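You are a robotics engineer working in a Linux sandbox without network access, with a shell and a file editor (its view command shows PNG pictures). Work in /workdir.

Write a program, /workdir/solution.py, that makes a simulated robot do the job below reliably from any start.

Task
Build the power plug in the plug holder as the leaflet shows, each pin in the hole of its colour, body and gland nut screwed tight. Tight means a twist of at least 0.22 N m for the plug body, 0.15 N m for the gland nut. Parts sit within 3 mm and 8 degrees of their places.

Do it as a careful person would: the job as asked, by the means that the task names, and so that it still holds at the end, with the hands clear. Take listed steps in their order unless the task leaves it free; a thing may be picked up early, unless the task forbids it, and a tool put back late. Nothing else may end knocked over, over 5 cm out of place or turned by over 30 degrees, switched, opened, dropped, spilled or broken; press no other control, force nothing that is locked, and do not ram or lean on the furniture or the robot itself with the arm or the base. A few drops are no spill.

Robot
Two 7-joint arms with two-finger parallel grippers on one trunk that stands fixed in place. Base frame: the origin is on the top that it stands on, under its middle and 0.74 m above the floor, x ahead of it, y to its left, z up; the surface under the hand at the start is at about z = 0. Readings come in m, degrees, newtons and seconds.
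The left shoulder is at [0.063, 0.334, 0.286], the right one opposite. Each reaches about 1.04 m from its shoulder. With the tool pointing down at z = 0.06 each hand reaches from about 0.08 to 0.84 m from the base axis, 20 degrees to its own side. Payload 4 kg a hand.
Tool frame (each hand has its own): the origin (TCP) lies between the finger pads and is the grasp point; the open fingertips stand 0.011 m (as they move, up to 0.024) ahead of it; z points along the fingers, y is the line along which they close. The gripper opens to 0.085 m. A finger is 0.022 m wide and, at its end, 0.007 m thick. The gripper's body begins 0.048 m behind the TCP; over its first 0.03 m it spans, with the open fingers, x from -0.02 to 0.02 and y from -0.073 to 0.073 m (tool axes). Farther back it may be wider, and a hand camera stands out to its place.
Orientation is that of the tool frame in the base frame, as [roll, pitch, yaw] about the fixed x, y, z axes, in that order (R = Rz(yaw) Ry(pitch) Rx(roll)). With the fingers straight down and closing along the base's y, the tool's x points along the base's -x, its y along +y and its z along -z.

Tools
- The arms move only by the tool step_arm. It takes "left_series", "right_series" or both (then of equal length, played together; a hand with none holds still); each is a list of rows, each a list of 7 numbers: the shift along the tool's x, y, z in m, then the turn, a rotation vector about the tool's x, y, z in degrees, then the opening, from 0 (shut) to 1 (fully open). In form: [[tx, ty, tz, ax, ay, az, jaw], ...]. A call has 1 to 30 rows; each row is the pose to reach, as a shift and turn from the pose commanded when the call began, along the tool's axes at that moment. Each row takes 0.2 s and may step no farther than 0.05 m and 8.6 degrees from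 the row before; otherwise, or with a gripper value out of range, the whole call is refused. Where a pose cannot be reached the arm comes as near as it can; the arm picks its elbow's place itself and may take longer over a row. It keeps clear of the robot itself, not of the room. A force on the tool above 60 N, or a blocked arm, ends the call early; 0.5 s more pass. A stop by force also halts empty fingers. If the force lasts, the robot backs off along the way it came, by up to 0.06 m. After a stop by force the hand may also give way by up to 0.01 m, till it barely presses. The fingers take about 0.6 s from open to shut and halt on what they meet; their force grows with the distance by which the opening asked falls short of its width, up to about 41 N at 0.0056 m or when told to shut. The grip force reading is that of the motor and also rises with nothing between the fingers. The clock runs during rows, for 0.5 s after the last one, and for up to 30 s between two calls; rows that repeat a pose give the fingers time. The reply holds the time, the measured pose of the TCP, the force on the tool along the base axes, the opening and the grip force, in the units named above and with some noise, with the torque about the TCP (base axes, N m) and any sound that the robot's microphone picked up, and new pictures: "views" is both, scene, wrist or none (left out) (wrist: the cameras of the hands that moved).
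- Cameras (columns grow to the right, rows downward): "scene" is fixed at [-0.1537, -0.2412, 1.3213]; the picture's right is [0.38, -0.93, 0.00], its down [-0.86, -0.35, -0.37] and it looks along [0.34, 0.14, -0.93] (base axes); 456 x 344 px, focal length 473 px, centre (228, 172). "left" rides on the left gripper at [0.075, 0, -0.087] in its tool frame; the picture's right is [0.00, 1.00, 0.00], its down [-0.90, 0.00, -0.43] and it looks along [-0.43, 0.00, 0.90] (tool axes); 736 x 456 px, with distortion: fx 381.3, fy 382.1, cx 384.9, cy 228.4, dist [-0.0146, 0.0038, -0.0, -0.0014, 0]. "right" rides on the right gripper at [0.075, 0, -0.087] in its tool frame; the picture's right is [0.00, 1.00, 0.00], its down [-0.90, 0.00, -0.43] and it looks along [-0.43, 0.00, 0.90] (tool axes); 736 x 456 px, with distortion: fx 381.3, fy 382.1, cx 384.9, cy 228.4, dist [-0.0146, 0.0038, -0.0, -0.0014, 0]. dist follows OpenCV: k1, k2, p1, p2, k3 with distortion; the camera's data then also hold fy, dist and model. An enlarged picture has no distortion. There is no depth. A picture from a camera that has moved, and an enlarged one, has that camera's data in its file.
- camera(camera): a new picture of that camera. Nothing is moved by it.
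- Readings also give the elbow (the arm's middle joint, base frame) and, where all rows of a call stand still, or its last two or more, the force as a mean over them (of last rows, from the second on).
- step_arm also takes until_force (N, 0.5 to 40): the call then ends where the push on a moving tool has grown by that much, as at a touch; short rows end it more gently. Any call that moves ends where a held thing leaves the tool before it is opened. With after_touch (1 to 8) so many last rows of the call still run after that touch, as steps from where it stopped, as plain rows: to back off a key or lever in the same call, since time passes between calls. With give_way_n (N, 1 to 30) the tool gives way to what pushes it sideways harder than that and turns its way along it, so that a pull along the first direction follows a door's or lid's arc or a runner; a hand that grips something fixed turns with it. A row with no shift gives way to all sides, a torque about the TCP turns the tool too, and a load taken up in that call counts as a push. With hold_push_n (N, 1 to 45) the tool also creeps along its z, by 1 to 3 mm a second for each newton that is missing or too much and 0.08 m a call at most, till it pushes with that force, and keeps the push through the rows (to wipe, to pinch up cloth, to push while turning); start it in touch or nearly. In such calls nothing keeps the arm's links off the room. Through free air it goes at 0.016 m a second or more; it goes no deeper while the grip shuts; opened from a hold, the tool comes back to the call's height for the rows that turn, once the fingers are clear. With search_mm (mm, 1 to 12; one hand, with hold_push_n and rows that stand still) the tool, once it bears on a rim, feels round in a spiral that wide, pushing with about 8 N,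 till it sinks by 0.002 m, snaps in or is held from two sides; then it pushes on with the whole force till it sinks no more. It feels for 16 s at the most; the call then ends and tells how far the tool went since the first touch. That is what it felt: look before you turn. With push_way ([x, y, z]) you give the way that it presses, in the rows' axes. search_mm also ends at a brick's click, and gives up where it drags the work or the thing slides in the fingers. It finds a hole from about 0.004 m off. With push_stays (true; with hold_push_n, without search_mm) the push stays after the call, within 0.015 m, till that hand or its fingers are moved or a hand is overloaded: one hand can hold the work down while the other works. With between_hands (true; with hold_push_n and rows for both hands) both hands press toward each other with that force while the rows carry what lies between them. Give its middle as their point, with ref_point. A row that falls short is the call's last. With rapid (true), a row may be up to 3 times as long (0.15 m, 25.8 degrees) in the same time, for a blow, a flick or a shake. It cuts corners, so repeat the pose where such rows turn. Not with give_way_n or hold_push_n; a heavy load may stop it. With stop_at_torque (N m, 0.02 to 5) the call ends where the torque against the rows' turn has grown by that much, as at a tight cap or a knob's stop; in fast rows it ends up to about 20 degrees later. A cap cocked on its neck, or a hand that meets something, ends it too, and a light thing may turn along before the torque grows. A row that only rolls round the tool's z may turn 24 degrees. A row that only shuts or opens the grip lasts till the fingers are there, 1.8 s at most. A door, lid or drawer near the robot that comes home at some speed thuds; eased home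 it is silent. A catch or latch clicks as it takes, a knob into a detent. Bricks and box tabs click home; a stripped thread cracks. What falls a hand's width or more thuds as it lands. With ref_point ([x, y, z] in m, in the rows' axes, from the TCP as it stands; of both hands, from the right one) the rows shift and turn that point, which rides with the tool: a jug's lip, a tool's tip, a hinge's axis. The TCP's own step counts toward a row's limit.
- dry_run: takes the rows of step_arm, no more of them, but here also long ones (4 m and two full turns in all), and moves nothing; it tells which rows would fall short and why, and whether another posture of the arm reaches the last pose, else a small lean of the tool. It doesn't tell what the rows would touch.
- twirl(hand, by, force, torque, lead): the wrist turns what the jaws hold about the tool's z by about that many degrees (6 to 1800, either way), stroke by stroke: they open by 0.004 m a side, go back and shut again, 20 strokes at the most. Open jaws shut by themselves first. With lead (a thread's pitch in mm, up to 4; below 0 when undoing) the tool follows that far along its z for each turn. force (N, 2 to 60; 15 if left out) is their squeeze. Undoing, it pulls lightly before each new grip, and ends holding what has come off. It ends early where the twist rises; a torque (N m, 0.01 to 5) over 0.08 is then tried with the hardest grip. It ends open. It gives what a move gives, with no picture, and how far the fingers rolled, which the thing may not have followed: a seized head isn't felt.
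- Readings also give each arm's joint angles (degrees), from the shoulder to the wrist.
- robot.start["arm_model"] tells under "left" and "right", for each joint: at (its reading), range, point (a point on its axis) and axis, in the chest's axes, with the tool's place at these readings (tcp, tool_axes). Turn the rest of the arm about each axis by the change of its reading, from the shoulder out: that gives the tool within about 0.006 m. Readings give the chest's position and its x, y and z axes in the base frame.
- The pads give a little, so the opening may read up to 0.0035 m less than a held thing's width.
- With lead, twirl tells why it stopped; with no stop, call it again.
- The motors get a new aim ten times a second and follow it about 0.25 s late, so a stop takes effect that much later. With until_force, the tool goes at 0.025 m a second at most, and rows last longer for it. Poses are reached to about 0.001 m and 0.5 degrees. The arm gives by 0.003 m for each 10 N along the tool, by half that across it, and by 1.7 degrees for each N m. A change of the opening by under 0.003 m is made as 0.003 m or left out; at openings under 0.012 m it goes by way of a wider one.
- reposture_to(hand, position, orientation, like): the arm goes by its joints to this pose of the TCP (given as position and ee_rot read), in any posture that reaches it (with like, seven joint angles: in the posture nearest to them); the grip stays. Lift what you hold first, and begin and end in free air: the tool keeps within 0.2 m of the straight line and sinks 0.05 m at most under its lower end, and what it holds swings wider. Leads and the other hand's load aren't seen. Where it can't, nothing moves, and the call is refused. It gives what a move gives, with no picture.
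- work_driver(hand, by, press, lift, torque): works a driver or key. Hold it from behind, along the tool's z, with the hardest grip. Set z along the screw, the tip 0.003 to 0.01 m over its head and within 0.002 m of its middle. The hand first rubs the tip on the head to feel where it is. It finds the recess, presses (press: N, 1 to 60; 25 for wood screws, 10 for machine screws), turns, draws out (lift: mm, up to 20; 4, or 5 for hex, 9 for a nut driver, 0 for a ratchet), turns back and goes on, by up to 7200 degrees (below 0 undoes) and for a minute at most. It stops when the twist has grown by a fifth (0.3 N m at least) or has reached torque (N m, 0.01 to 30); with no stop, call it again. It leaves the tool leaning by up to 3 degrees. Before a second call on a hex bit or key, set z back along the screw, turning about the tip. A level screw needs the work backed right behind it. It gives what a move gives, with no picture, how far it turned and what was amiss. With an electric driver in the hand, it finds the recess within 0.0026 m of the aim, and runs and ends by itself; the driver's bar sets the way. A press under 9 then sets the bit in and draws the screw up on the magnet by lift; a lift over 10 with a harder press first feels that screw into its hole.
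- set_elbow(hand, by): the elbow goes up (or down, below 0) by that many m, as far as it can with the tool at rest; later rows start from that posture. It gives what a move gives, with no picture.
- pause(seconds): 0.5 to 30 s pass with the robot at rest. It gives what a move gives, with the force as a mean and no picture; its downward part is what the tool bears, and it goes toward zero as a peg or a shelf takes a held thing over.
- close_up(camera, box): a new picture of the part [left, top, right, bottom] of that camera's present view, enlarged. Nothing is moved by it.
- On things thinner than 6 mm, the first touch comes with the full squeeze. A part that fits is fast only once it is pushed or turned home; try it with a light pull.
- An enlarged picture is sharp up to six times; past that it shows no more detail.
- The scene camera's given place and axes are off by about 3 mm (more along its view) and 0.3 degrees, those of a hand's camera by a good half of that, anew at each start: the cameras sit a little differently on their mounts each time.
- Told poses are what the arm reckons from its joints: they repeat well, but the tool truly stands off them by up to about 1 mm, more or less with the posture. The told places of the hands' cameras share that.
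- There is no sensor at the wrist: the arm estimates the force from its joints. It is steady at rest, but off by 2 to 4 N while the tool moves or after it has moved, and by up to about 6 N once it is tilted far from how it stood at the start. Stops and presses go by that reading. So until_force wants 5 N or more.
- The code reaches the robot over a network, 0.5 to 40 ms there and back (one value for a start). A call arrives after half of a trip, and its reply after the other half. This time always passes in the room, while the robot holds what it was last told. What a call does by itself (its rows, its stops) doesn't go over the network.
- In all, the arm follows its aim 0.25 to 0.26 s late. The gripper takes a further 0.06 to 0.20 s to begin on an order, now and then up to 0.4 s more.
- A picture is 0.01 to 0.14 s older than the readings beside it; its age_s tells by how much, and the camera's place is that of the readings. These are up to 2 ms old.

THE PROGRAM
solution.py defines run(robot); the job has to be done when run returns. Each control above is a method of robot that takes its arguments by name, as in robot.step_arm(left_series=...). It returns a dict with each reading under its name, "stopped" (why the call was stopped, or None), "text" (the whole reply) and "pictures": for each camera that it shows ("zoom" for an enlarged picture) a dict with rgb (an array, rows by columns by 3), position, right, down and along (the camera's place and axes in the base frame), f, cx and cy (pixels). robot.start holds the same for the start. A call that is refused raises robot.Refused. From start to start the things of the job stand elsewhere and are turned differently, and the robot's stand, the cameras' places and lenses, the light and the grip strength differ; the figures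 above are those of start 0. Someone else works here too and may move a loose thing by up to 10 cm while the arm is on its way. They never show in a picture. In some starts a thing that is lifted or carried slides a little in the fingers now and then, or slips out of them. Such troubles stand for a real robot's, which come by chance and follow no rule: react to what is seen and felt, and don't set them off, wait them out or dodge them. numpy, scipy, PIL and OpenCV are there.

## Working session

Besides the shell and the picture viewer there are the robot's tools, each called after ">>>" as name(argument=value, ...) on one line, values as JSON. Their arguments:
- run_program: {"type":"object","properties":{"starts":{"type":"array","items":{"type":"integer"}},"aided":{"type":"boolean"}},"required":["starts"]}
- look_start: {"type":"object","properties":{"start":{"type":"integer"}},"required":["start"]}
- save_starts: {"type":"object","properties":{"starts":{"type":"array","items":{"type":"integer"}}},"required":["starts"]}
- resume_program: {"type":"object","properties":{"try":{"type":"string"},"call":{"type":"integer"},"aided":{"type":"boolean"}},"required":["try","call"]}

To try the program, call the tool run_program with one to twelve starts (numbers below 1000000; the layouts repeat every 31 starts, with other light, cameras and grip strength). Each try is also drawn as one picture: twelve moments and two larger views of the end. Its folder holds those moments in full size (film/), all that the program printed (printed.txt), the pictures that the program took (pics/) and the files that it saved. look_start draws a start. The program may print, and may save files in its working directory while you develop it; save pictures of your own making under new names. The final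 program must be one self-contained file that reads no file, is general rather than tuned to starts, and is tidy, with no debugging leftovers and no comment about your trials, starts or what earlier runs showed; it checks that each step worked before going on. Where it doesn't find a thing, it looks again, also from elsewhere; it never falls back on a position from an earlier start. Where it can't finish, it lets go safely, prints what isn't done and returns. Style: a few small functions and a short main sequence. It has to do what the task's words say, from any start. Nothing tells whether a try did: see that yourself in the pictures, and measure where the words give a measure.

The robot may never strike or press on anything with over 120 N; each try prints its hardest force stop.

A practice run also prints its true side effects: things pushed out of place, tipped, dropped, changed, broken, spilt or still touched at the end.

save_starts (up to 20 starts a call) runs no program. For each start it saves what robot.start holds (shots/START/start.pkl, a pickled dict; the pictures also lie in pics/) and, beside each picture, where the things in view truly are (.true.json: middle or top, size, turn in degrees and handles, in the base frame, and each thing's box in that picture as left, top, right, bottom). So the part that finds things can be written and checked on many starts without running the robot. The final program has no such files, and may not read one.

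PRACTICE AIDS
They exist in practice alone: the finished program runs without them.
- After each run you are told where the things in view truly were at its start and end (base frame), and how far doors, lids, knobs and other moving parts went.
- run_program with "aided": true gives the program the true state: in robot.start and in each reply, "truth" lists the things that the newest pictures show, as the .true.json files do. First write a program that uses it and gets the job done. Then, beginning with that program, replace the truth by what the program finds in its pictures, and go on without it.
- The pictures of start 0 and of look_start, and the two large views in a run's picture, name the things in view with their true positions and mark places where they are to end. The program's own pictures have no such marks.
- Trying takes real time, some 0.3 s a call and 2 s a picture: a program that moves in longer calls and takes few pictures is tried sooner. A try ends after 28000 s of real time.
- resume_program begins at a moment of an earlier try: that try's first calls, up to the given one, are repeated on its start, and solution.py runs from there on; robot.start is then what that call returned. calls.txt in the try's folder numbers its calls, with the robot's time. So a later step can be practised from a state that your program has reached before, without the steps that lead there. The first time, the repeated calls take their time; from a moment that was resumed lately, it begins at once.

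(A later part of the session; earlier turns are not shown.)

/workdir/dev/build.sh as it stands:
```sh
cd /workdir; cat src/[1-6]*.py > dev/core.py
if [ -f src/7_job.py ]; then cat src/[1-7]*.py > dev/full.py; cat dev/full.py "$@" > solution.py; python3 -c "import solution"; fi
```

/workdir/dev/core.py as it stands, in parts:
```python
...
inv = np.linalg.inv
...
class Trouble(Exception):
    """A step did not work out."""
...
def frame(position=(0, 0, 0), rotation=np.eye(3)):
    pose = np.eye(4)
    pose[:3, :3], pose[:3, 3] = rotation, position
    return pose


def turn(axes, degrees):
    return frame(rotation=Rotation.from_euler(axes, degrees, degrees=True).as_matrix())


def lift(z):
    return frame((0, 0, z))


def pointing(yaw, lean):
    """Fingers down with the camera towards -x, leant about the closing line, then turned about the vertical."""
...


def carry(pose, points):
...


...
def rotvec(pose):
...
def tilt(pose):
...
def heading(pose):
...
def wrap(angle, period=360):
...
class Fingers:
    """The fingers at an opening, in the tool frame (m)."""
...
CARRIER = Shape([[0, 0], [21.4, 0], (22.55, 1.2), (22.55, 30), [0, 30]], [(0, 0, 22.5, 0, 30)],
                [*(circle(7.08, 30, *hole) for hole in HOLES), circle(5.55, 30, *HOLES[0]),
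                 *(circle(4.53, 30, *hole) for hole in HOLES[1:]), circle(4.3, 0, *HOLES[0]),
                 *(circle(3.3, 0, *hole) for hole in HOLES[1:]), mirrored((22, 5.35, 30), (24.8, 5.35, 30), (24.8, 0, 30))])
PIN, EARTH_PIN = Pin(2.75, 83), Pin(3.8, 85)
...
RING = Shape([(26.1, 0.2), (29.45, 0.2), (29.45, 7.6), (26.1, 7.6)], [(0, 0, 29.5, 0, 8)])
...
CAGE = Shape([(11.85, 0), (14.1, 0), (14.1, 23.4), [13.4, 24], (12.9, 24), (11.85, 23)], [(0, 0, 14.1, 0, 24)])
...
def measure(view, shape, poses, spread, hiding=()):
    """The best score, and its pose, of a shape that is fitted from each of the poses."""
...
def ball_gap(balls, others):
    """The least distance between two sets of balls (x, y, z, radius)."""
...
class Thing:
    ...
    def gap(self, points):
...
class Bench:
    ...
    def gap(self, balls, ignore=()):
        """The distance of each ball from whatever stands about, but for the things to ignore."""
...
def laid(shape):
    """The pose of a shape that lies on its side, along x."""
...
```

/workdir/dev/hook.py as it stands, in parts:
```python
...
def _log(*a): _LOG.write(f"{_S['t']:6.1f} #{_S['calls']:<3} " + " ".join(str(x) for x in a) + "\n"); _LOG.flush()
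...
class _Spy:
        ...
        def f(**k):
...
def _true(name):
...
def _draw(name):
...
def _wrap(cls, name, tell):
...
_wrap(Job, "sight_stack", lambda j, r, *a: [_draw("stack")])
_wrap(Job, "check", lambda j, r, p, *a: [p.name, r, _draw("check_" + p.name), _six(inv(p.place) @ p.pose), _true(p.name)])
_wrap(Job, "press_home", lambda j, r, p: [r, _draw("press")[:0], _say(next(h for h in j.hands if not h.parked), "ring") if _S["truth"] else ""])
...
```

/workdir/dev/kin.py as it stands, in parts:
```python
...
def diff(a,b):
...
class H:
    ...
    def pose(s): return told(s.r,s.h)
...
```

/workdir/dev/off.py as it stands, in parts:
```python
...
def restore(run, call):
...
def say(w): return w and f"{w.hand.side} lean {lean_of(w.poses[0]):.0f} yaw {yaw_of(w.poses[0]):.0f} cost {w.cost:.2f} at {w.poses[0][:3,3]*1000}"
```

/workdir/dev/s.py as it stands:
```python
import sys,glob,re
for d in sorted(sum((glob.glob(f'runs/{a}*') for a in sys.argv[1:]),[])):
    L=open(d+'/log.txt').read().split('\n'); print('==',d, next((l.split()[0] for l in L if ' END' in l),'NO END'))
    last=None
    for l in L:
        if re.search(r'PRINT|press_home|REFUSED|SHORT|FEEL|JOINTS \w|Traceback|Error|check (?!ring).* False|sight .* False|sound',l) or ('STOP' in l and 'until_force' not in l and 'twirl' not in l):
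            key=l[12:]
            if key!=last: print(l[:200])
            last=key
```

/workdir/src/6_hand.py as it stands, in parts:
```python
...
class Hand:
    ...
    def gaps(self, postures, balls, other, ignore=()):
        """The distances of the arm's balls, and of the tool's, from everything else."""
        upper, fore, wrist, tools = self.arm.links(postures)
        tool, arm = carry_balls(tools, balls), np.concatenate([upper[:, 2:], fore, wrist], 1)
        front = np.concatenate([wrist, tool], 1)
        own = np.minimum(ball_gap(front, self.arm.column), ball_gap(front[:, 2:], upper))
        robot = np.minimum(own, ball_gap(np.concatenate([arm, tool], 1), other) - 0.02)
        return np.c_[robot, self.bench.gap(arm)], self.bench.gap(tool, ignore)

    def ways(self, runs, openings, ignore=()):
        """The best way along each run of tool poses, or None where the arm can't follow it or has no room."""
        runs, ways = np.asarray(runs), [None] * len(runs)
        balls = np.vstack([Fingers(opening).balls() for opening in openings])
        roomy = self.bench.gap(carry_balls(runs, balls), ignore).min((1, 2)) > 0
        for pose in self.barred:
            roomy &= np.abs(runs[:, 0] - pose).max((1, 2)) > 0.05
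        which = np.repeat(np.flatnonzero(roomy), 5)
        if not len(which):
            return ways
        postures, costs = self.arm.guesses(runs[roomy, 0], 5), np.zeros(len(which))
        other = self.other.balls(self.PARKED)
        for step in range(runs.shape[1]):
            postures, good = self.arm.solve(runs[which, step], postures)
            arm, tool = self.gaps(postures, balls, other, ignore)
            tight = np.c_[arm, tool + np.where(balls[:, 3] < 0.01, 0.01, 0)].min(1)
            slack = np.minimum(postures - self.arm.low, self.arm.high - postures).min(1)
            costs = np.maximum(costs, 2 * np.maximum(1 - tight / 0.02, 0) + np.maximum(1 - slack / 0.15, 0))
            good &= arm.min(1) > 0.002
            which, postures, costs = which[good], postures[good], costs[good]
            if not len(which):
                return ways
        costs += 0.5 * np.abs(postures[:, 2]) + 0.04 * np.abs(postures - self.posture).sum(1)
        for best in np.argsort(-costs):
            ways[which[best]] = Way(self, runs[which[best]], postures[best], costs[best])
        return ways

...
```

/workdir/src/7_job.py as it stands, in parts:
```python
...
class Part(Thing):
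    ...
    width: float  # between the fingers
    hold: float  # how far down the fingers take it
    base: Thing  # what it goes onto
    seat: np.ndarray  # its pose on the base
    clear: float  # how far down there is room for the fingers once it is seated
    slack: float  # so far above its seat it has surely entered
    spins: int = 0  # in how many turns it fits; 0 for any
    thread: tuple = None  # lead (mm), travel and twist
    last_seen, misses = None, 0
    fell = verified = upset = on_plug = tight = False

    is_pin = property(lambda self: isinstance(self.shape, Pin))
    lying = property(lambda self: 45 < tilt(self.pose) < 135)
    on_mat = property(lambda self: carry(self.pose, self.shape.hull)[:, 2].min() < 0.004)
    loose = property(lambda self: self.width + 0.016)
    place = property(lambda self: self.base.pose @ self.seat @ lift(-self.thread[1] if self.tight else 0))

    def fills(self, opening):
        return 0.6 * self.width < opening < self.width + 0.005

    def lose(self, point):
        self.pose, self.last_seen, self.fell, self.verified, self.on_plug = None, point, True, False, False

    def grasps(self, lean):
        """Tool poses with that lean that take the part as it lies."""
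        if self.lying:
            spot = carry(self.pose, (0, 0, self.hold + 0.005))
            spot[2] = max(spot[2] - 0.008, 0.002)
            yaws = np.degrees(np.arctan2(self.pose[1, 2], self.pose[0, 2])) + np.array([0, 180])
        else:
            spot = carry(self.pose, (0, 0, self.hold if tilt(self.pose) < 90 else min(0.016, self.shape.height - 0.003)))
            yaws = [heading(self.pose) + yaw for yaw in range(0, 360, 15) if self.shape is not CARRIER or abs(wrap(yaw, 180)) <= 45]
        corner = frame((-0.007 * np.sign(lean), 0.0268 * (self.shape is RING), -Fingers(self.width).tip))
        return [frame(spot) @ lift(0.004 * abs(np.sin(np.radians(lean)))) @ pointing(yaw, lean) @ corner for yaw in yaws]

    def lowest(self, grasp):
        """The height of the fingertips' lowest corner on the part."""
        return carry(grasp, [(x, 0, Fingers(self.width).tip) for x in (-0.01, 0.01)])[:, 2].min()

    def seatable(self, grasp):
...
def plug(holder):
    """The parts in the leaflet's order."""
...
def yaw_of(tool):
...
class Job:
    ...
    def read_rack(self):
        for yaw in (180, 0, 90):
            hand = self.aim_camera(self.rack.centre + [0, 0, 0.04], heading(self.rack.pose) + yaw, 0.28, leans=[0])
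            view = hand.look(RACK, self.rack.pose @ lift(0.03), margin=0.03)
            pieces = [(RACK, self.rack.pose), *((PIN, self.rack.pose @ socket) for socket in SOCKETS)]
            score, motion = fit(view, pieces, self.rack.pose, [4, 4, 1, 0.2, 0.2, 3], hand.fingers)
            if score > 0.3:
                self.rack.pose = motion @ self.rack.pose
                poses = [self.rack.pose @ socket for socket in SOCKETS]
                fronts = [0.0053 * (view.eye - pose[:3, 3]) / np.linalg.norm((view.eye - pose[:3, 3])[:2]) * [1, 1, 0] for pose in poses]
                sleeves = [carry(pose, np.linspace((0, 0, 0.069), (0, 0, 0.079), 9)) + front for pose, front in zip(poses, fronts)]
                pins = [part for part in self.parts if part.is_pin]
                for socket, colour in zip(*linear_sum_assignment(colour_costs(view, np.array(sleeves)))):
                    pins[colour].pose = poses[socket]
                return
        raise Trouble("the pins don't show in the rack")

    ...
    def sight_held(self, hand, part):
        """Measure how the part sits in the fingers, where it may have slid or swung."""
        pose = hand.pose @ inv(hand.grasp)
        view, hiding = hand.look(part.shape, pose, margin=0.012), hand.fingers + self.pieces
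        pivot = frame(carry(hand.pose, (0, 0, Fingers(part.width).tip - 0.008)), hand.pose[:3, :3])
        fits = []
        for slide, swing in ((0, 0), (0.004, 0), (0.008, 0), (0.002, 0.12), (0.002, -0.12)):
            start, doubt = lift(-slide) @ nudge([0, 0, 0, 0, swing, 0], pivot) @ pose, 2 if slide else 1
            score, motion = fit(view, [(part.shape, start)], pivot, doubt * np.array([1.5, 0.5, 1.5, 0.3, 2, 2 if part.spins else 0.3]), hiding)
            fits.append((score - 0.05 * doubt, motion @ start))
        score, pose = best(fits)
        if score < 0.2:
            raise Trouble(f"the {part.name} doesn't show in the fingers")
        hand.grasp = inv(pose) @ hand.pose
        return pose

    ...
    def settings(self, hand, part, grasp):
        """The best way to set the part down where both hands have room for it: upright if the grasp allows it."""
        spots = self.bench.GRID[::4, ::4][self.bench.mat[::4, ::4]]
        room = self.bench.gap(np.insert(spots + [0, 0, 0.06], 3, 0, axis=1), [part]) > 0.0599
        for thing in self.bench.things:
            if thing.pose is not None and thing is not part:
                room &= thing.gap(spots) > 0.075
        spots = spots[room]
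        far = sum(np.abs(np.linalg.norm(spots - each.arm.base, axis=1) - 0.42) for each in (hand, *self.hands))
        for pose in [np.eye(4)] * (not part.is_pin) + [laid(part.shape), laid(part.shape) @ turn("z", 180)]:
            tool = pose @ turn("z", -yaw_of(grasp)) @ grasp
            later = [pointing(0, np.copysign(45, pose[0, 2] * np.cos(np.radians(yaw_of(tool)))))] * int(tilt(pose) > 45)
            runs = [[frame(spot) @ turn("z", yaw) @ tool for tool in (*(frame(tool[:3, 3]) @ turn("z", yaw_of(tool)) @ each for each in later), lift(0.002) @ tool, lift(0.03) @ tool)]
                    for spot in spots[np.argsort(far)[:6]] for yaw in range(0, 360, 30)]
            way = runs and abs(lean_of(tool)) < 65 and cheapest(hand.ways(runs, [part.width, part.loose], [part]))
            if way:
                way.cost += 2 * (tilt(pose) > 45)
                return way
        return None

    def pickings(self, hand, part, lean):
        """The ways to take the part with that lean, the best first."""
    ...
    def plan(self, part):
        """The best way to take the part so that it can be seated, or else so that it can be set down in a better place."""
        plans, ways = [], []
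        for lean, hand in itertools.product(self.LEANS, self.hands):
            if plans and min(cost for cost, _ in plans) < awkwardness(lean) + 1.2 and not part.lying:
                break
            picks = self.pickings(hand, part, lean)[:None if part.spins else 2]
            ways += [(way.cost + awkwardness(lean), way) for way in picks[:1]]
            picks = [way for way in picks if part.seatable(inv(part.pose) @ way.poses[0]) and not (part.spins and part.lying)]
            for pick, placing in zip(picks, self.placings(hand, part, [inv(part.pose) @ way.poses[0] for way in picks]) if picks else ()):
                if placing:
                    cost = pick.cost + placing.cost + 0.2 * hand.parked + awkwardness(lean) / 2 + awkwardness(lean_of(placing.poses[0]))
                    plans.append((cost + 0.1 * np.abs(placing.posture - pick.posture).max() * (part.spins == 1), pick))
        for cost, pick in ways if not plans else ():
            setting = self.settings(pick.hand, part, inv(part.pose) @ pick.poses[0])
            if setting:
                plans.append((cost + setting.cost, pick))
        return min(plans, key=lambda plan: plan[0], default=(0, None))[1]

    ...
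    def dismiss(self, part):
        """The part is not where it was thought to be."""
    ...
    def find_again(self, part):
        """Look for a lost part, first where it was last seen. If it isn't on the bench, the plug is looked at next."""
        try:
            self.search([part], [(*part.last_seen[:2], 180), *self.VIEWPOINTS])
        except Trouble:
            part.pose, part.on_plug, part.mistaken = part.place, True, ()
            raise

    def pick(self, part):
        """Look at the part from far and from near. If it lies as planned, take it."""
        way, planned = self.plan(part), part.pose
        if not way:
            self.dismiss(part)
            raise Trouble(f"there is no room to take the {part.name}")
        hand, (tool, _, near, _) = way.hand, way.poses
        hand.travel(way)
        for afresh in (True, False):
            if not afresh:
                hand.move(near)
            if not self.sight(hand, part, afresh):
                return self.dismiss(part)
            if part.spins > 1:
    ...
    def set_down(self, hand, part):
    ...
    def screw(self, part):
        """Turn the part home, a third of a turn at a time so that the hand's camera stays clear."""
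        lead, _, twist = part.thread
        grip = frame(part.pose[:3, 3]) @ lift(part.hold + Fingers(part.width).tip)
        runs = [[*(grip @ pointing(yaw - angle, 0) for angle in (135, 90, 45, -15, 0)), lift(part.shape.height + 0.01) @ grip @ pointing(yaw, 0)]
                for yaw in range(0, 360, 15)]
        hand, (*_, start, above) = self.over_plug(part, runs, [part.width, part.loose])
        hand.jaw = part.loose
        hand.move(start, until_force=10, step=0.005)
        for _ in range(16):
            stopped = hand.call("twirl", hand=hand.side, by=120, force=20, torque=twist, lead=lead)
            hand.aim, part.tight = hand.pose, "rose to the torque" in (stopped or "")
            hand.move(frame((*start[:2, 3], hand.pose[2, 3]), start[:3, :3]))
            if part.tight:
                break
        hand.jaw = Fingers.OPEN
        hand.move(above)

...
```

```bash
cd /workdir && python3 - <<'EOF'
p='src/6_hand.py'; s=open(p).read()
s=s.replace('''        """The distances of the arm's balls, and of the tool's, from everything else."""''','''        """The arm's distances from the other arm, from itself and from the room; and the tool's from the room."""''')
s=s.replace('''        robot = np.minimum(own, ball_gap(np.concatenate([arm, tool], 1), other) - 0.02)
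        return np.c_[robot, self.bench.gap(arm)], self.bench.gap(tool, ignore)''','''        apart = ball_gap(np.concatenate([arm, tool], 1), other) - 0.02
        return np.c_[apart, own, self.bench.gap(arm)], self.bench.gap(tool, ignore)''')
s=s.replace('''good &= arm.min(1) > 0.002''','''good &= (arm[:, 0] > -0.012) & (arm[:, 1:].min(1) > 0.002)''')
open(p,'w').write(s)

p='src/7_job.py'; s=open(p).read()
s=s.replace('''    last_seen, misses = None, 0
''','''    last_seen = socket = None
    misses, play = 0, 0.016
''')
s=s.replace("self.width + 0.016)","self.width + self.play)")
s=s.replace("return 0.6 * self.width < opening","return 0.4 * self.width < opening")
a=s.index("        if self.lying:\n            spot"); b=s.index("    def lowest(")
s=s[:a]+'''        if self.lying:
            spots = carry(self.pose, [(0, 0, z) for z in ((0.076, 0.048, 0.03, 0.012) if self.is_pin else [self.hold + 0.005])])
            spots[:, 2] = np.maximum(spots[:, 2] - 0.008, 0.001)
            yaws = np.degrees(np.arctan2(self.pose[1, 2], self.pose[0, 2])) + np.array([0, 180])
        else:
            spots = carry(self.pose, [(0, 0, self.hold if tilt(self.pose) < 90 else min(0.016, self.shape.height - 0.003))])
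            yaws = [heading(self.pose) + yaw for yaw in range(0, 360, 15) if self.shape is not CARRIER or abs(wrap(yaw, 180)) <= 45]
        corner = frame((-0.007 * np.sign(lean), 0.0268 * (self.shape is RING), -Fingers(self.width).tip))
        return [frame(spot) @ lift(0.004 * abs(np.sin(np.radians(lean)))) @ pointing(yaw, lean) @ corner for spot in spots for yaw in yaws]

'''+s[b:]
s=s.replace("np.copysign(45, pose[0, 2] * np.cos(np.radians(yaw_of(tool))))","np.copysign(45, -pose[0, 2] * np.cos(np.radians(yaw_of(tool))))")
s=s.replace("picks = self.pickings(hand, part, lean)[:None if part.spins else 2]","picks = self.pickings(hand, part, lean)[:None if part.spins or part.lying else 2]")
s=s.replace('''                    pins[colour].pose = poses[socket]''','''                    pins[colour].pose = pins[colour].socket = poses[socket]''')
s=s.replace('''        """Look for a lost part, first where it was last seen. If it isn't on the bench, the plug is looked at next."""
        try:''','''        """Look for a lost part: a pin first in its socket, then on the bench from where it was last seen, then on the plug."""
        if part.socket is not None:
            part.pose, part.socket, part.fell = part.socket, None, False
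            return
        try:''')
s=s.replace('''        if not way:
            self.dismiss(part)
            raise Trouble(f"there is no room to take the {part.name}")''','''        if not way and part.play > 0.008:
            part.play = 0.008
            return None
        if not way:
            self.dismiss(part)
            raise Trouble(f"there is no room to take the {part.name}")''')
s=s.replace('''        if score < 0.2:
            part.lose(''','''        if score < (0.25 if part.shape is CAGE else 0.38):
            part.lose(''')
s=s.replace("a third of a turn at a time so that the hand's camera stays clear","in short strokes so that the hand's camera stays clear")
s=s.replace("for angle in (135, 90, 45, -15, 0))","for angle in (90, 45, -10, 0))").replace("for _ in range(16):","for _ in range(24):").replace("by=120,","by=75,")
open(p,'w').write(s)

p='dev/hook.py'; s=open(p).read()
s=s.replace('''_wrap(Job, "check", lambda j, r, p, *a: [p.name, r, _draw(''','''def _absent(j, p, r):
    if not r or p is j.parts[-1] or (p.thread and not p.tight): return ""
    n = j.parts[j.parts.index(p) + 1]; f = _S["fits"][-1]; keep = list(_S["fits"])
    sc = measure(f[1], n.shape, [n.place], [1, 1, 3, 1, 1, 0.01], list(f[3]) + [(p.shape, p.pose)])[0]; _S["fits"] = keep
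    return f"absent {n.name[:5]} {sc:.2f}"
_wrap(Job, "check", lambda j, r, p, *a: [p.name, r, _absent(j, p, r), _draw(''')
open(p,'w').write(s)
EOF
cat > dev/drop.py <<'EOF'

# ======== practice only: let go of a part in mid-carry, to exercise the recovery
_D = dict(plan=None, carried=0)
_step0 = Hand.step
def _step(h, poses, **o):
    if _D["plan"] is None:
        rng = np.random.default_rng(int(abs(sum(h.robot.start["right_joint angles"])) * 1000) + int(h.robot.start["pictures"]["scene"]["rgb"].sum()) + SEED)
        _D["plan"] = {t.name: rng.uniform(0.04, 0.26) for t in h.bench.things if rng.random() < (P_PIN if "pin" in t.name else P_OTHER)}
    if not h.held: _D["carried"] = 0
    elif not o and h.held.name in _D["plan"]:
        run_ = _D["carried"] + np.cumsum(np.linalg.norm(np.diff(np.array([h.aim, *poses])[:, :3, 3], axis=0), axis=1)); _D["carried"] = run_[-1]
        k = int(np.searchsorted(run_, _D["plan"][h.held.name]))
        if k < len(poses):
            del _D["plan"][h.held.name]; poses = poses[:k + 2]; part = h.held
            rows = [[*c[:3, 3], *rotvec(c), min(1, (part.width + 0.012) / 0.085) if i >= k - 1 else 0] for i, c in enumerate(inv(h.aim) @ poses)]
            h.aim = poses[-1]; _log("DROP", part.name, (poses[k][:3, 3] * 1000).round())
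            h.robot.step_arm(views="none", **{f"{h.side}_series": rows}); h.robot.pause(seconds=2)
            return h.call("pause", seconds=0.5)
    return _step0(h, poses, **o)
Hand.step = _step
_bi = Job.build_in
def _bi2(j, part):
    try: _bi(j, part)
    except Trouble:
        _log("LOST", part.name, _true(part.name))
        if not part.is_pin: raise
        for h in j.hands:
            if h.held: j.set_down(h, part)
Job.build_in = _bi2
def print(*a): _log("PRINT", *a)
EOF
echo "SEED, P_PIN, P_OTHER = 1, 0.8, 0.45" > dev/exp.py
sed -i 's/PRINT|press_home/PRINT|DROP|LOST|set_down|press_home False/' dev/s.py
sh dev/build.sh dev/hook.py dev/drop.py dev/exp.py
cat > dev/t7.py <<'EOF'
from off import *
for run, call, c, yaw in (('047_start17', 128, (0.221,0.002), -25), ('047_start11', 134, (0.221, 0.080), 80)):
  for flip in (0, 180):
    job, by = restore(run, call); pin = by['brown pin']
    pin.pose = frame((*c, 0)) @ turn('z', yaw + flip) @ laid(PIN)
    for pin.play in (0.016, 0.008):
        w = job.plan(pin); print(run, flip, pin.play, say(w), w and pin.seatable(inv(pin.pose) @ w.poses[0]))
EOF
cd dev; python3 t7.py
```

```text
047_start17 0 0.016 left lean 45 yaw 155 cost 1.12 at [263.29 -17.72  25.89] True
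047_start17 0 0.008 left lean 45 yaw 155 cost 1.12 at [263.29 -17.72  25.89] True
047_start17 180 0.016 right lean -30 yaw 155 cost 1.23 at [242.26  -7.92  27.46] False
047_start17 180 0.008 right lean -30 yaw 155 cost 1.11 at [242.26  -7.92  27.46] False
047_start11 0 0.016 left lean -30 yaw -100 cost 1.35 at [214.83  45.    27.46] False
047_start11 0 0.008 left lean -15 yaw -100 cost 1.56 at [215.96  51.44  27.22] False
047_start11 180 0.016 left lean 30 yaw 80 cost 1.39 at [213.96  40.08  27.46] True
047_start11 180 0.008 left lean 30 yaw 80 cost 1.39 at [213.96  40.08  27.46] True
```

```bash
cd /workdir; ls; ls dev src; wc -l src/* dev/*.py solution.py; cat dev/build.sh; cat dev/exp.py; cat dev/drop.py
```

```text
dev
log.txt
pics
runs
shots
solution.py
src
start0
dev:
a.png
b.png
ba.py
build.sh
cal.py
core.py
data.py
drop.py
exp.py
full.py
g1.py
g2.py
g3.py
g4.py
g5.py
g6.py
geo.py
he_left.npy
he_right.npy
hook.py
kin.py
leaf.png
lib0.py
m.py
meas.py
mont.py
off.py
s.py
s_main.py
scene_m0.png
scene_m1.png
scene_m2.png
shapes0.py
src_v1
t1.py
t2.py
t3.py
t4.py
t5.py
t6.py
t7.py
tab.py
vis.py
x_data.py
x_lib.py
x_main.py
xb.sh

src:
1_geometry.py
2_shapes.py
3_vision.py
4_room.py
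5_finding.py
6_hand.py
7_job.py
    83 src/1_geometry.py
   145 src/2_shapes.py
   168 src/3_vision.py
   167 src/4_room.py
    75 src/5_finding.py
   233 src/6_hand.py
   538 src/7_job.py
    30 dev/ba.py
    41 dev/cal.py
   871 dev/core.py
    18 dev/data.py
    30 dev/drop.py
     1 dev/exp.py
  1409 dev/full.py
    18 dev/g1.py
    60 dev/g2.py
    11 dev/g3.py
    33 dev/g4.py
     8 dev/g5.py
     9 dev/g6.py
    40 dev/geo.py
   127 dev/hook.py
    88 dev/kin.py
    48 dev/lib0.py
    10 dev/m.py
    41 dev/meas.py
    14 dev/mont.py
    14 dev/off.py
     9 dev/s.py
    23 dev/s_main.py
    13 dev/shapes0.py
    12 dev/t1.py
    18 dev/t2.py
    12 dev/t3.py
    26 dev/t4.py
    10 dev/t5.py
    22 dev/t6.py
     7 dev/t7.py
    13 dev/tab.py
   172 dev/vis.py
     6 dev/x_data.py
   210 dev/x_lib.py
     5 dev/x_main.py
  1567 solution.py
  6455 total
cd /workdir; cat src/[1-6]*.py > dev/core.py
if [ -f src/7_job.py ]; then cat src/[1-7]*.py > dev/full.py; cat dev/full.py "$@" > solution.py; python3 -c "import solution"; fi
SEED, P_PIN, P_OTHER = 1, 0.8, 0.45

# ======== practice only: let go of a part in mid-carry, to exercise the recovery
_D = dict(plan=None, carried=0)
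_step0 = Hand.step
def _step(h, poses, **o):
    if _D["plan"] is None:
        rng = np.random.default_rng(int(abs(sum(h.robot.start["right_joint angles"])) * 1000) + int(h.robot.start["pictures"]["scene"]["rgb"].sum()) + SEED)
        _D["plan"] = {t.name: rng.uniform(0.04, 0.26) for t in h.bench.things if rng.random() < (P_PIN if "pin" in t.name else P_OTHER)}
    if not h.held: _D["carried"] = 0
    elif not o and h.held.name in _D["plan"]:
        run_ = _D["carried"] + np.cumsum(np.linalg.norm(np.diff(np.array([h.aim, *poses])[:, :3, 3], axis=0), axis=1)); _D["carried"] = run_[-1]
        k = int(np.searchsorted(run_, _D["plan"][h.held.name]))
        if k < len(poses):
            del _D["plan"][h.held.name]; poses = poses[:k + 2]; part = h.held
            rows = [[*c[:3, 3], *rotvec(c), min(1, (part.width + 0.012) / 0.085) if i >= k - 1 else 0] for i, c in enumerate(inv(h.aim) @ poses)]
            h.aim = poses[-1]; _log("DROP", part.name, (poses[k][:3, 3] * 1000).round())
            h.robot.step_arm(views="none", **{f"{h.side}_series": rows}); h.robot.pause(seconds=2)
            return h.call("pause", seconds=0.5)
    return _step0(h, poses, **o)
Hand.step = _step
_bi = Job.build_in
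def _bi2(j, part):
    try: _bi(j, part)
    except Trouble:
        _log("LOST", part.name, _true(part.name))
        if not part.is_pin: raise
        for h in j.hands:
            if h.held: j.set_down(h, part)
Job.build_in = _bi2
def print(*a): _log("PRINT", *a)
```

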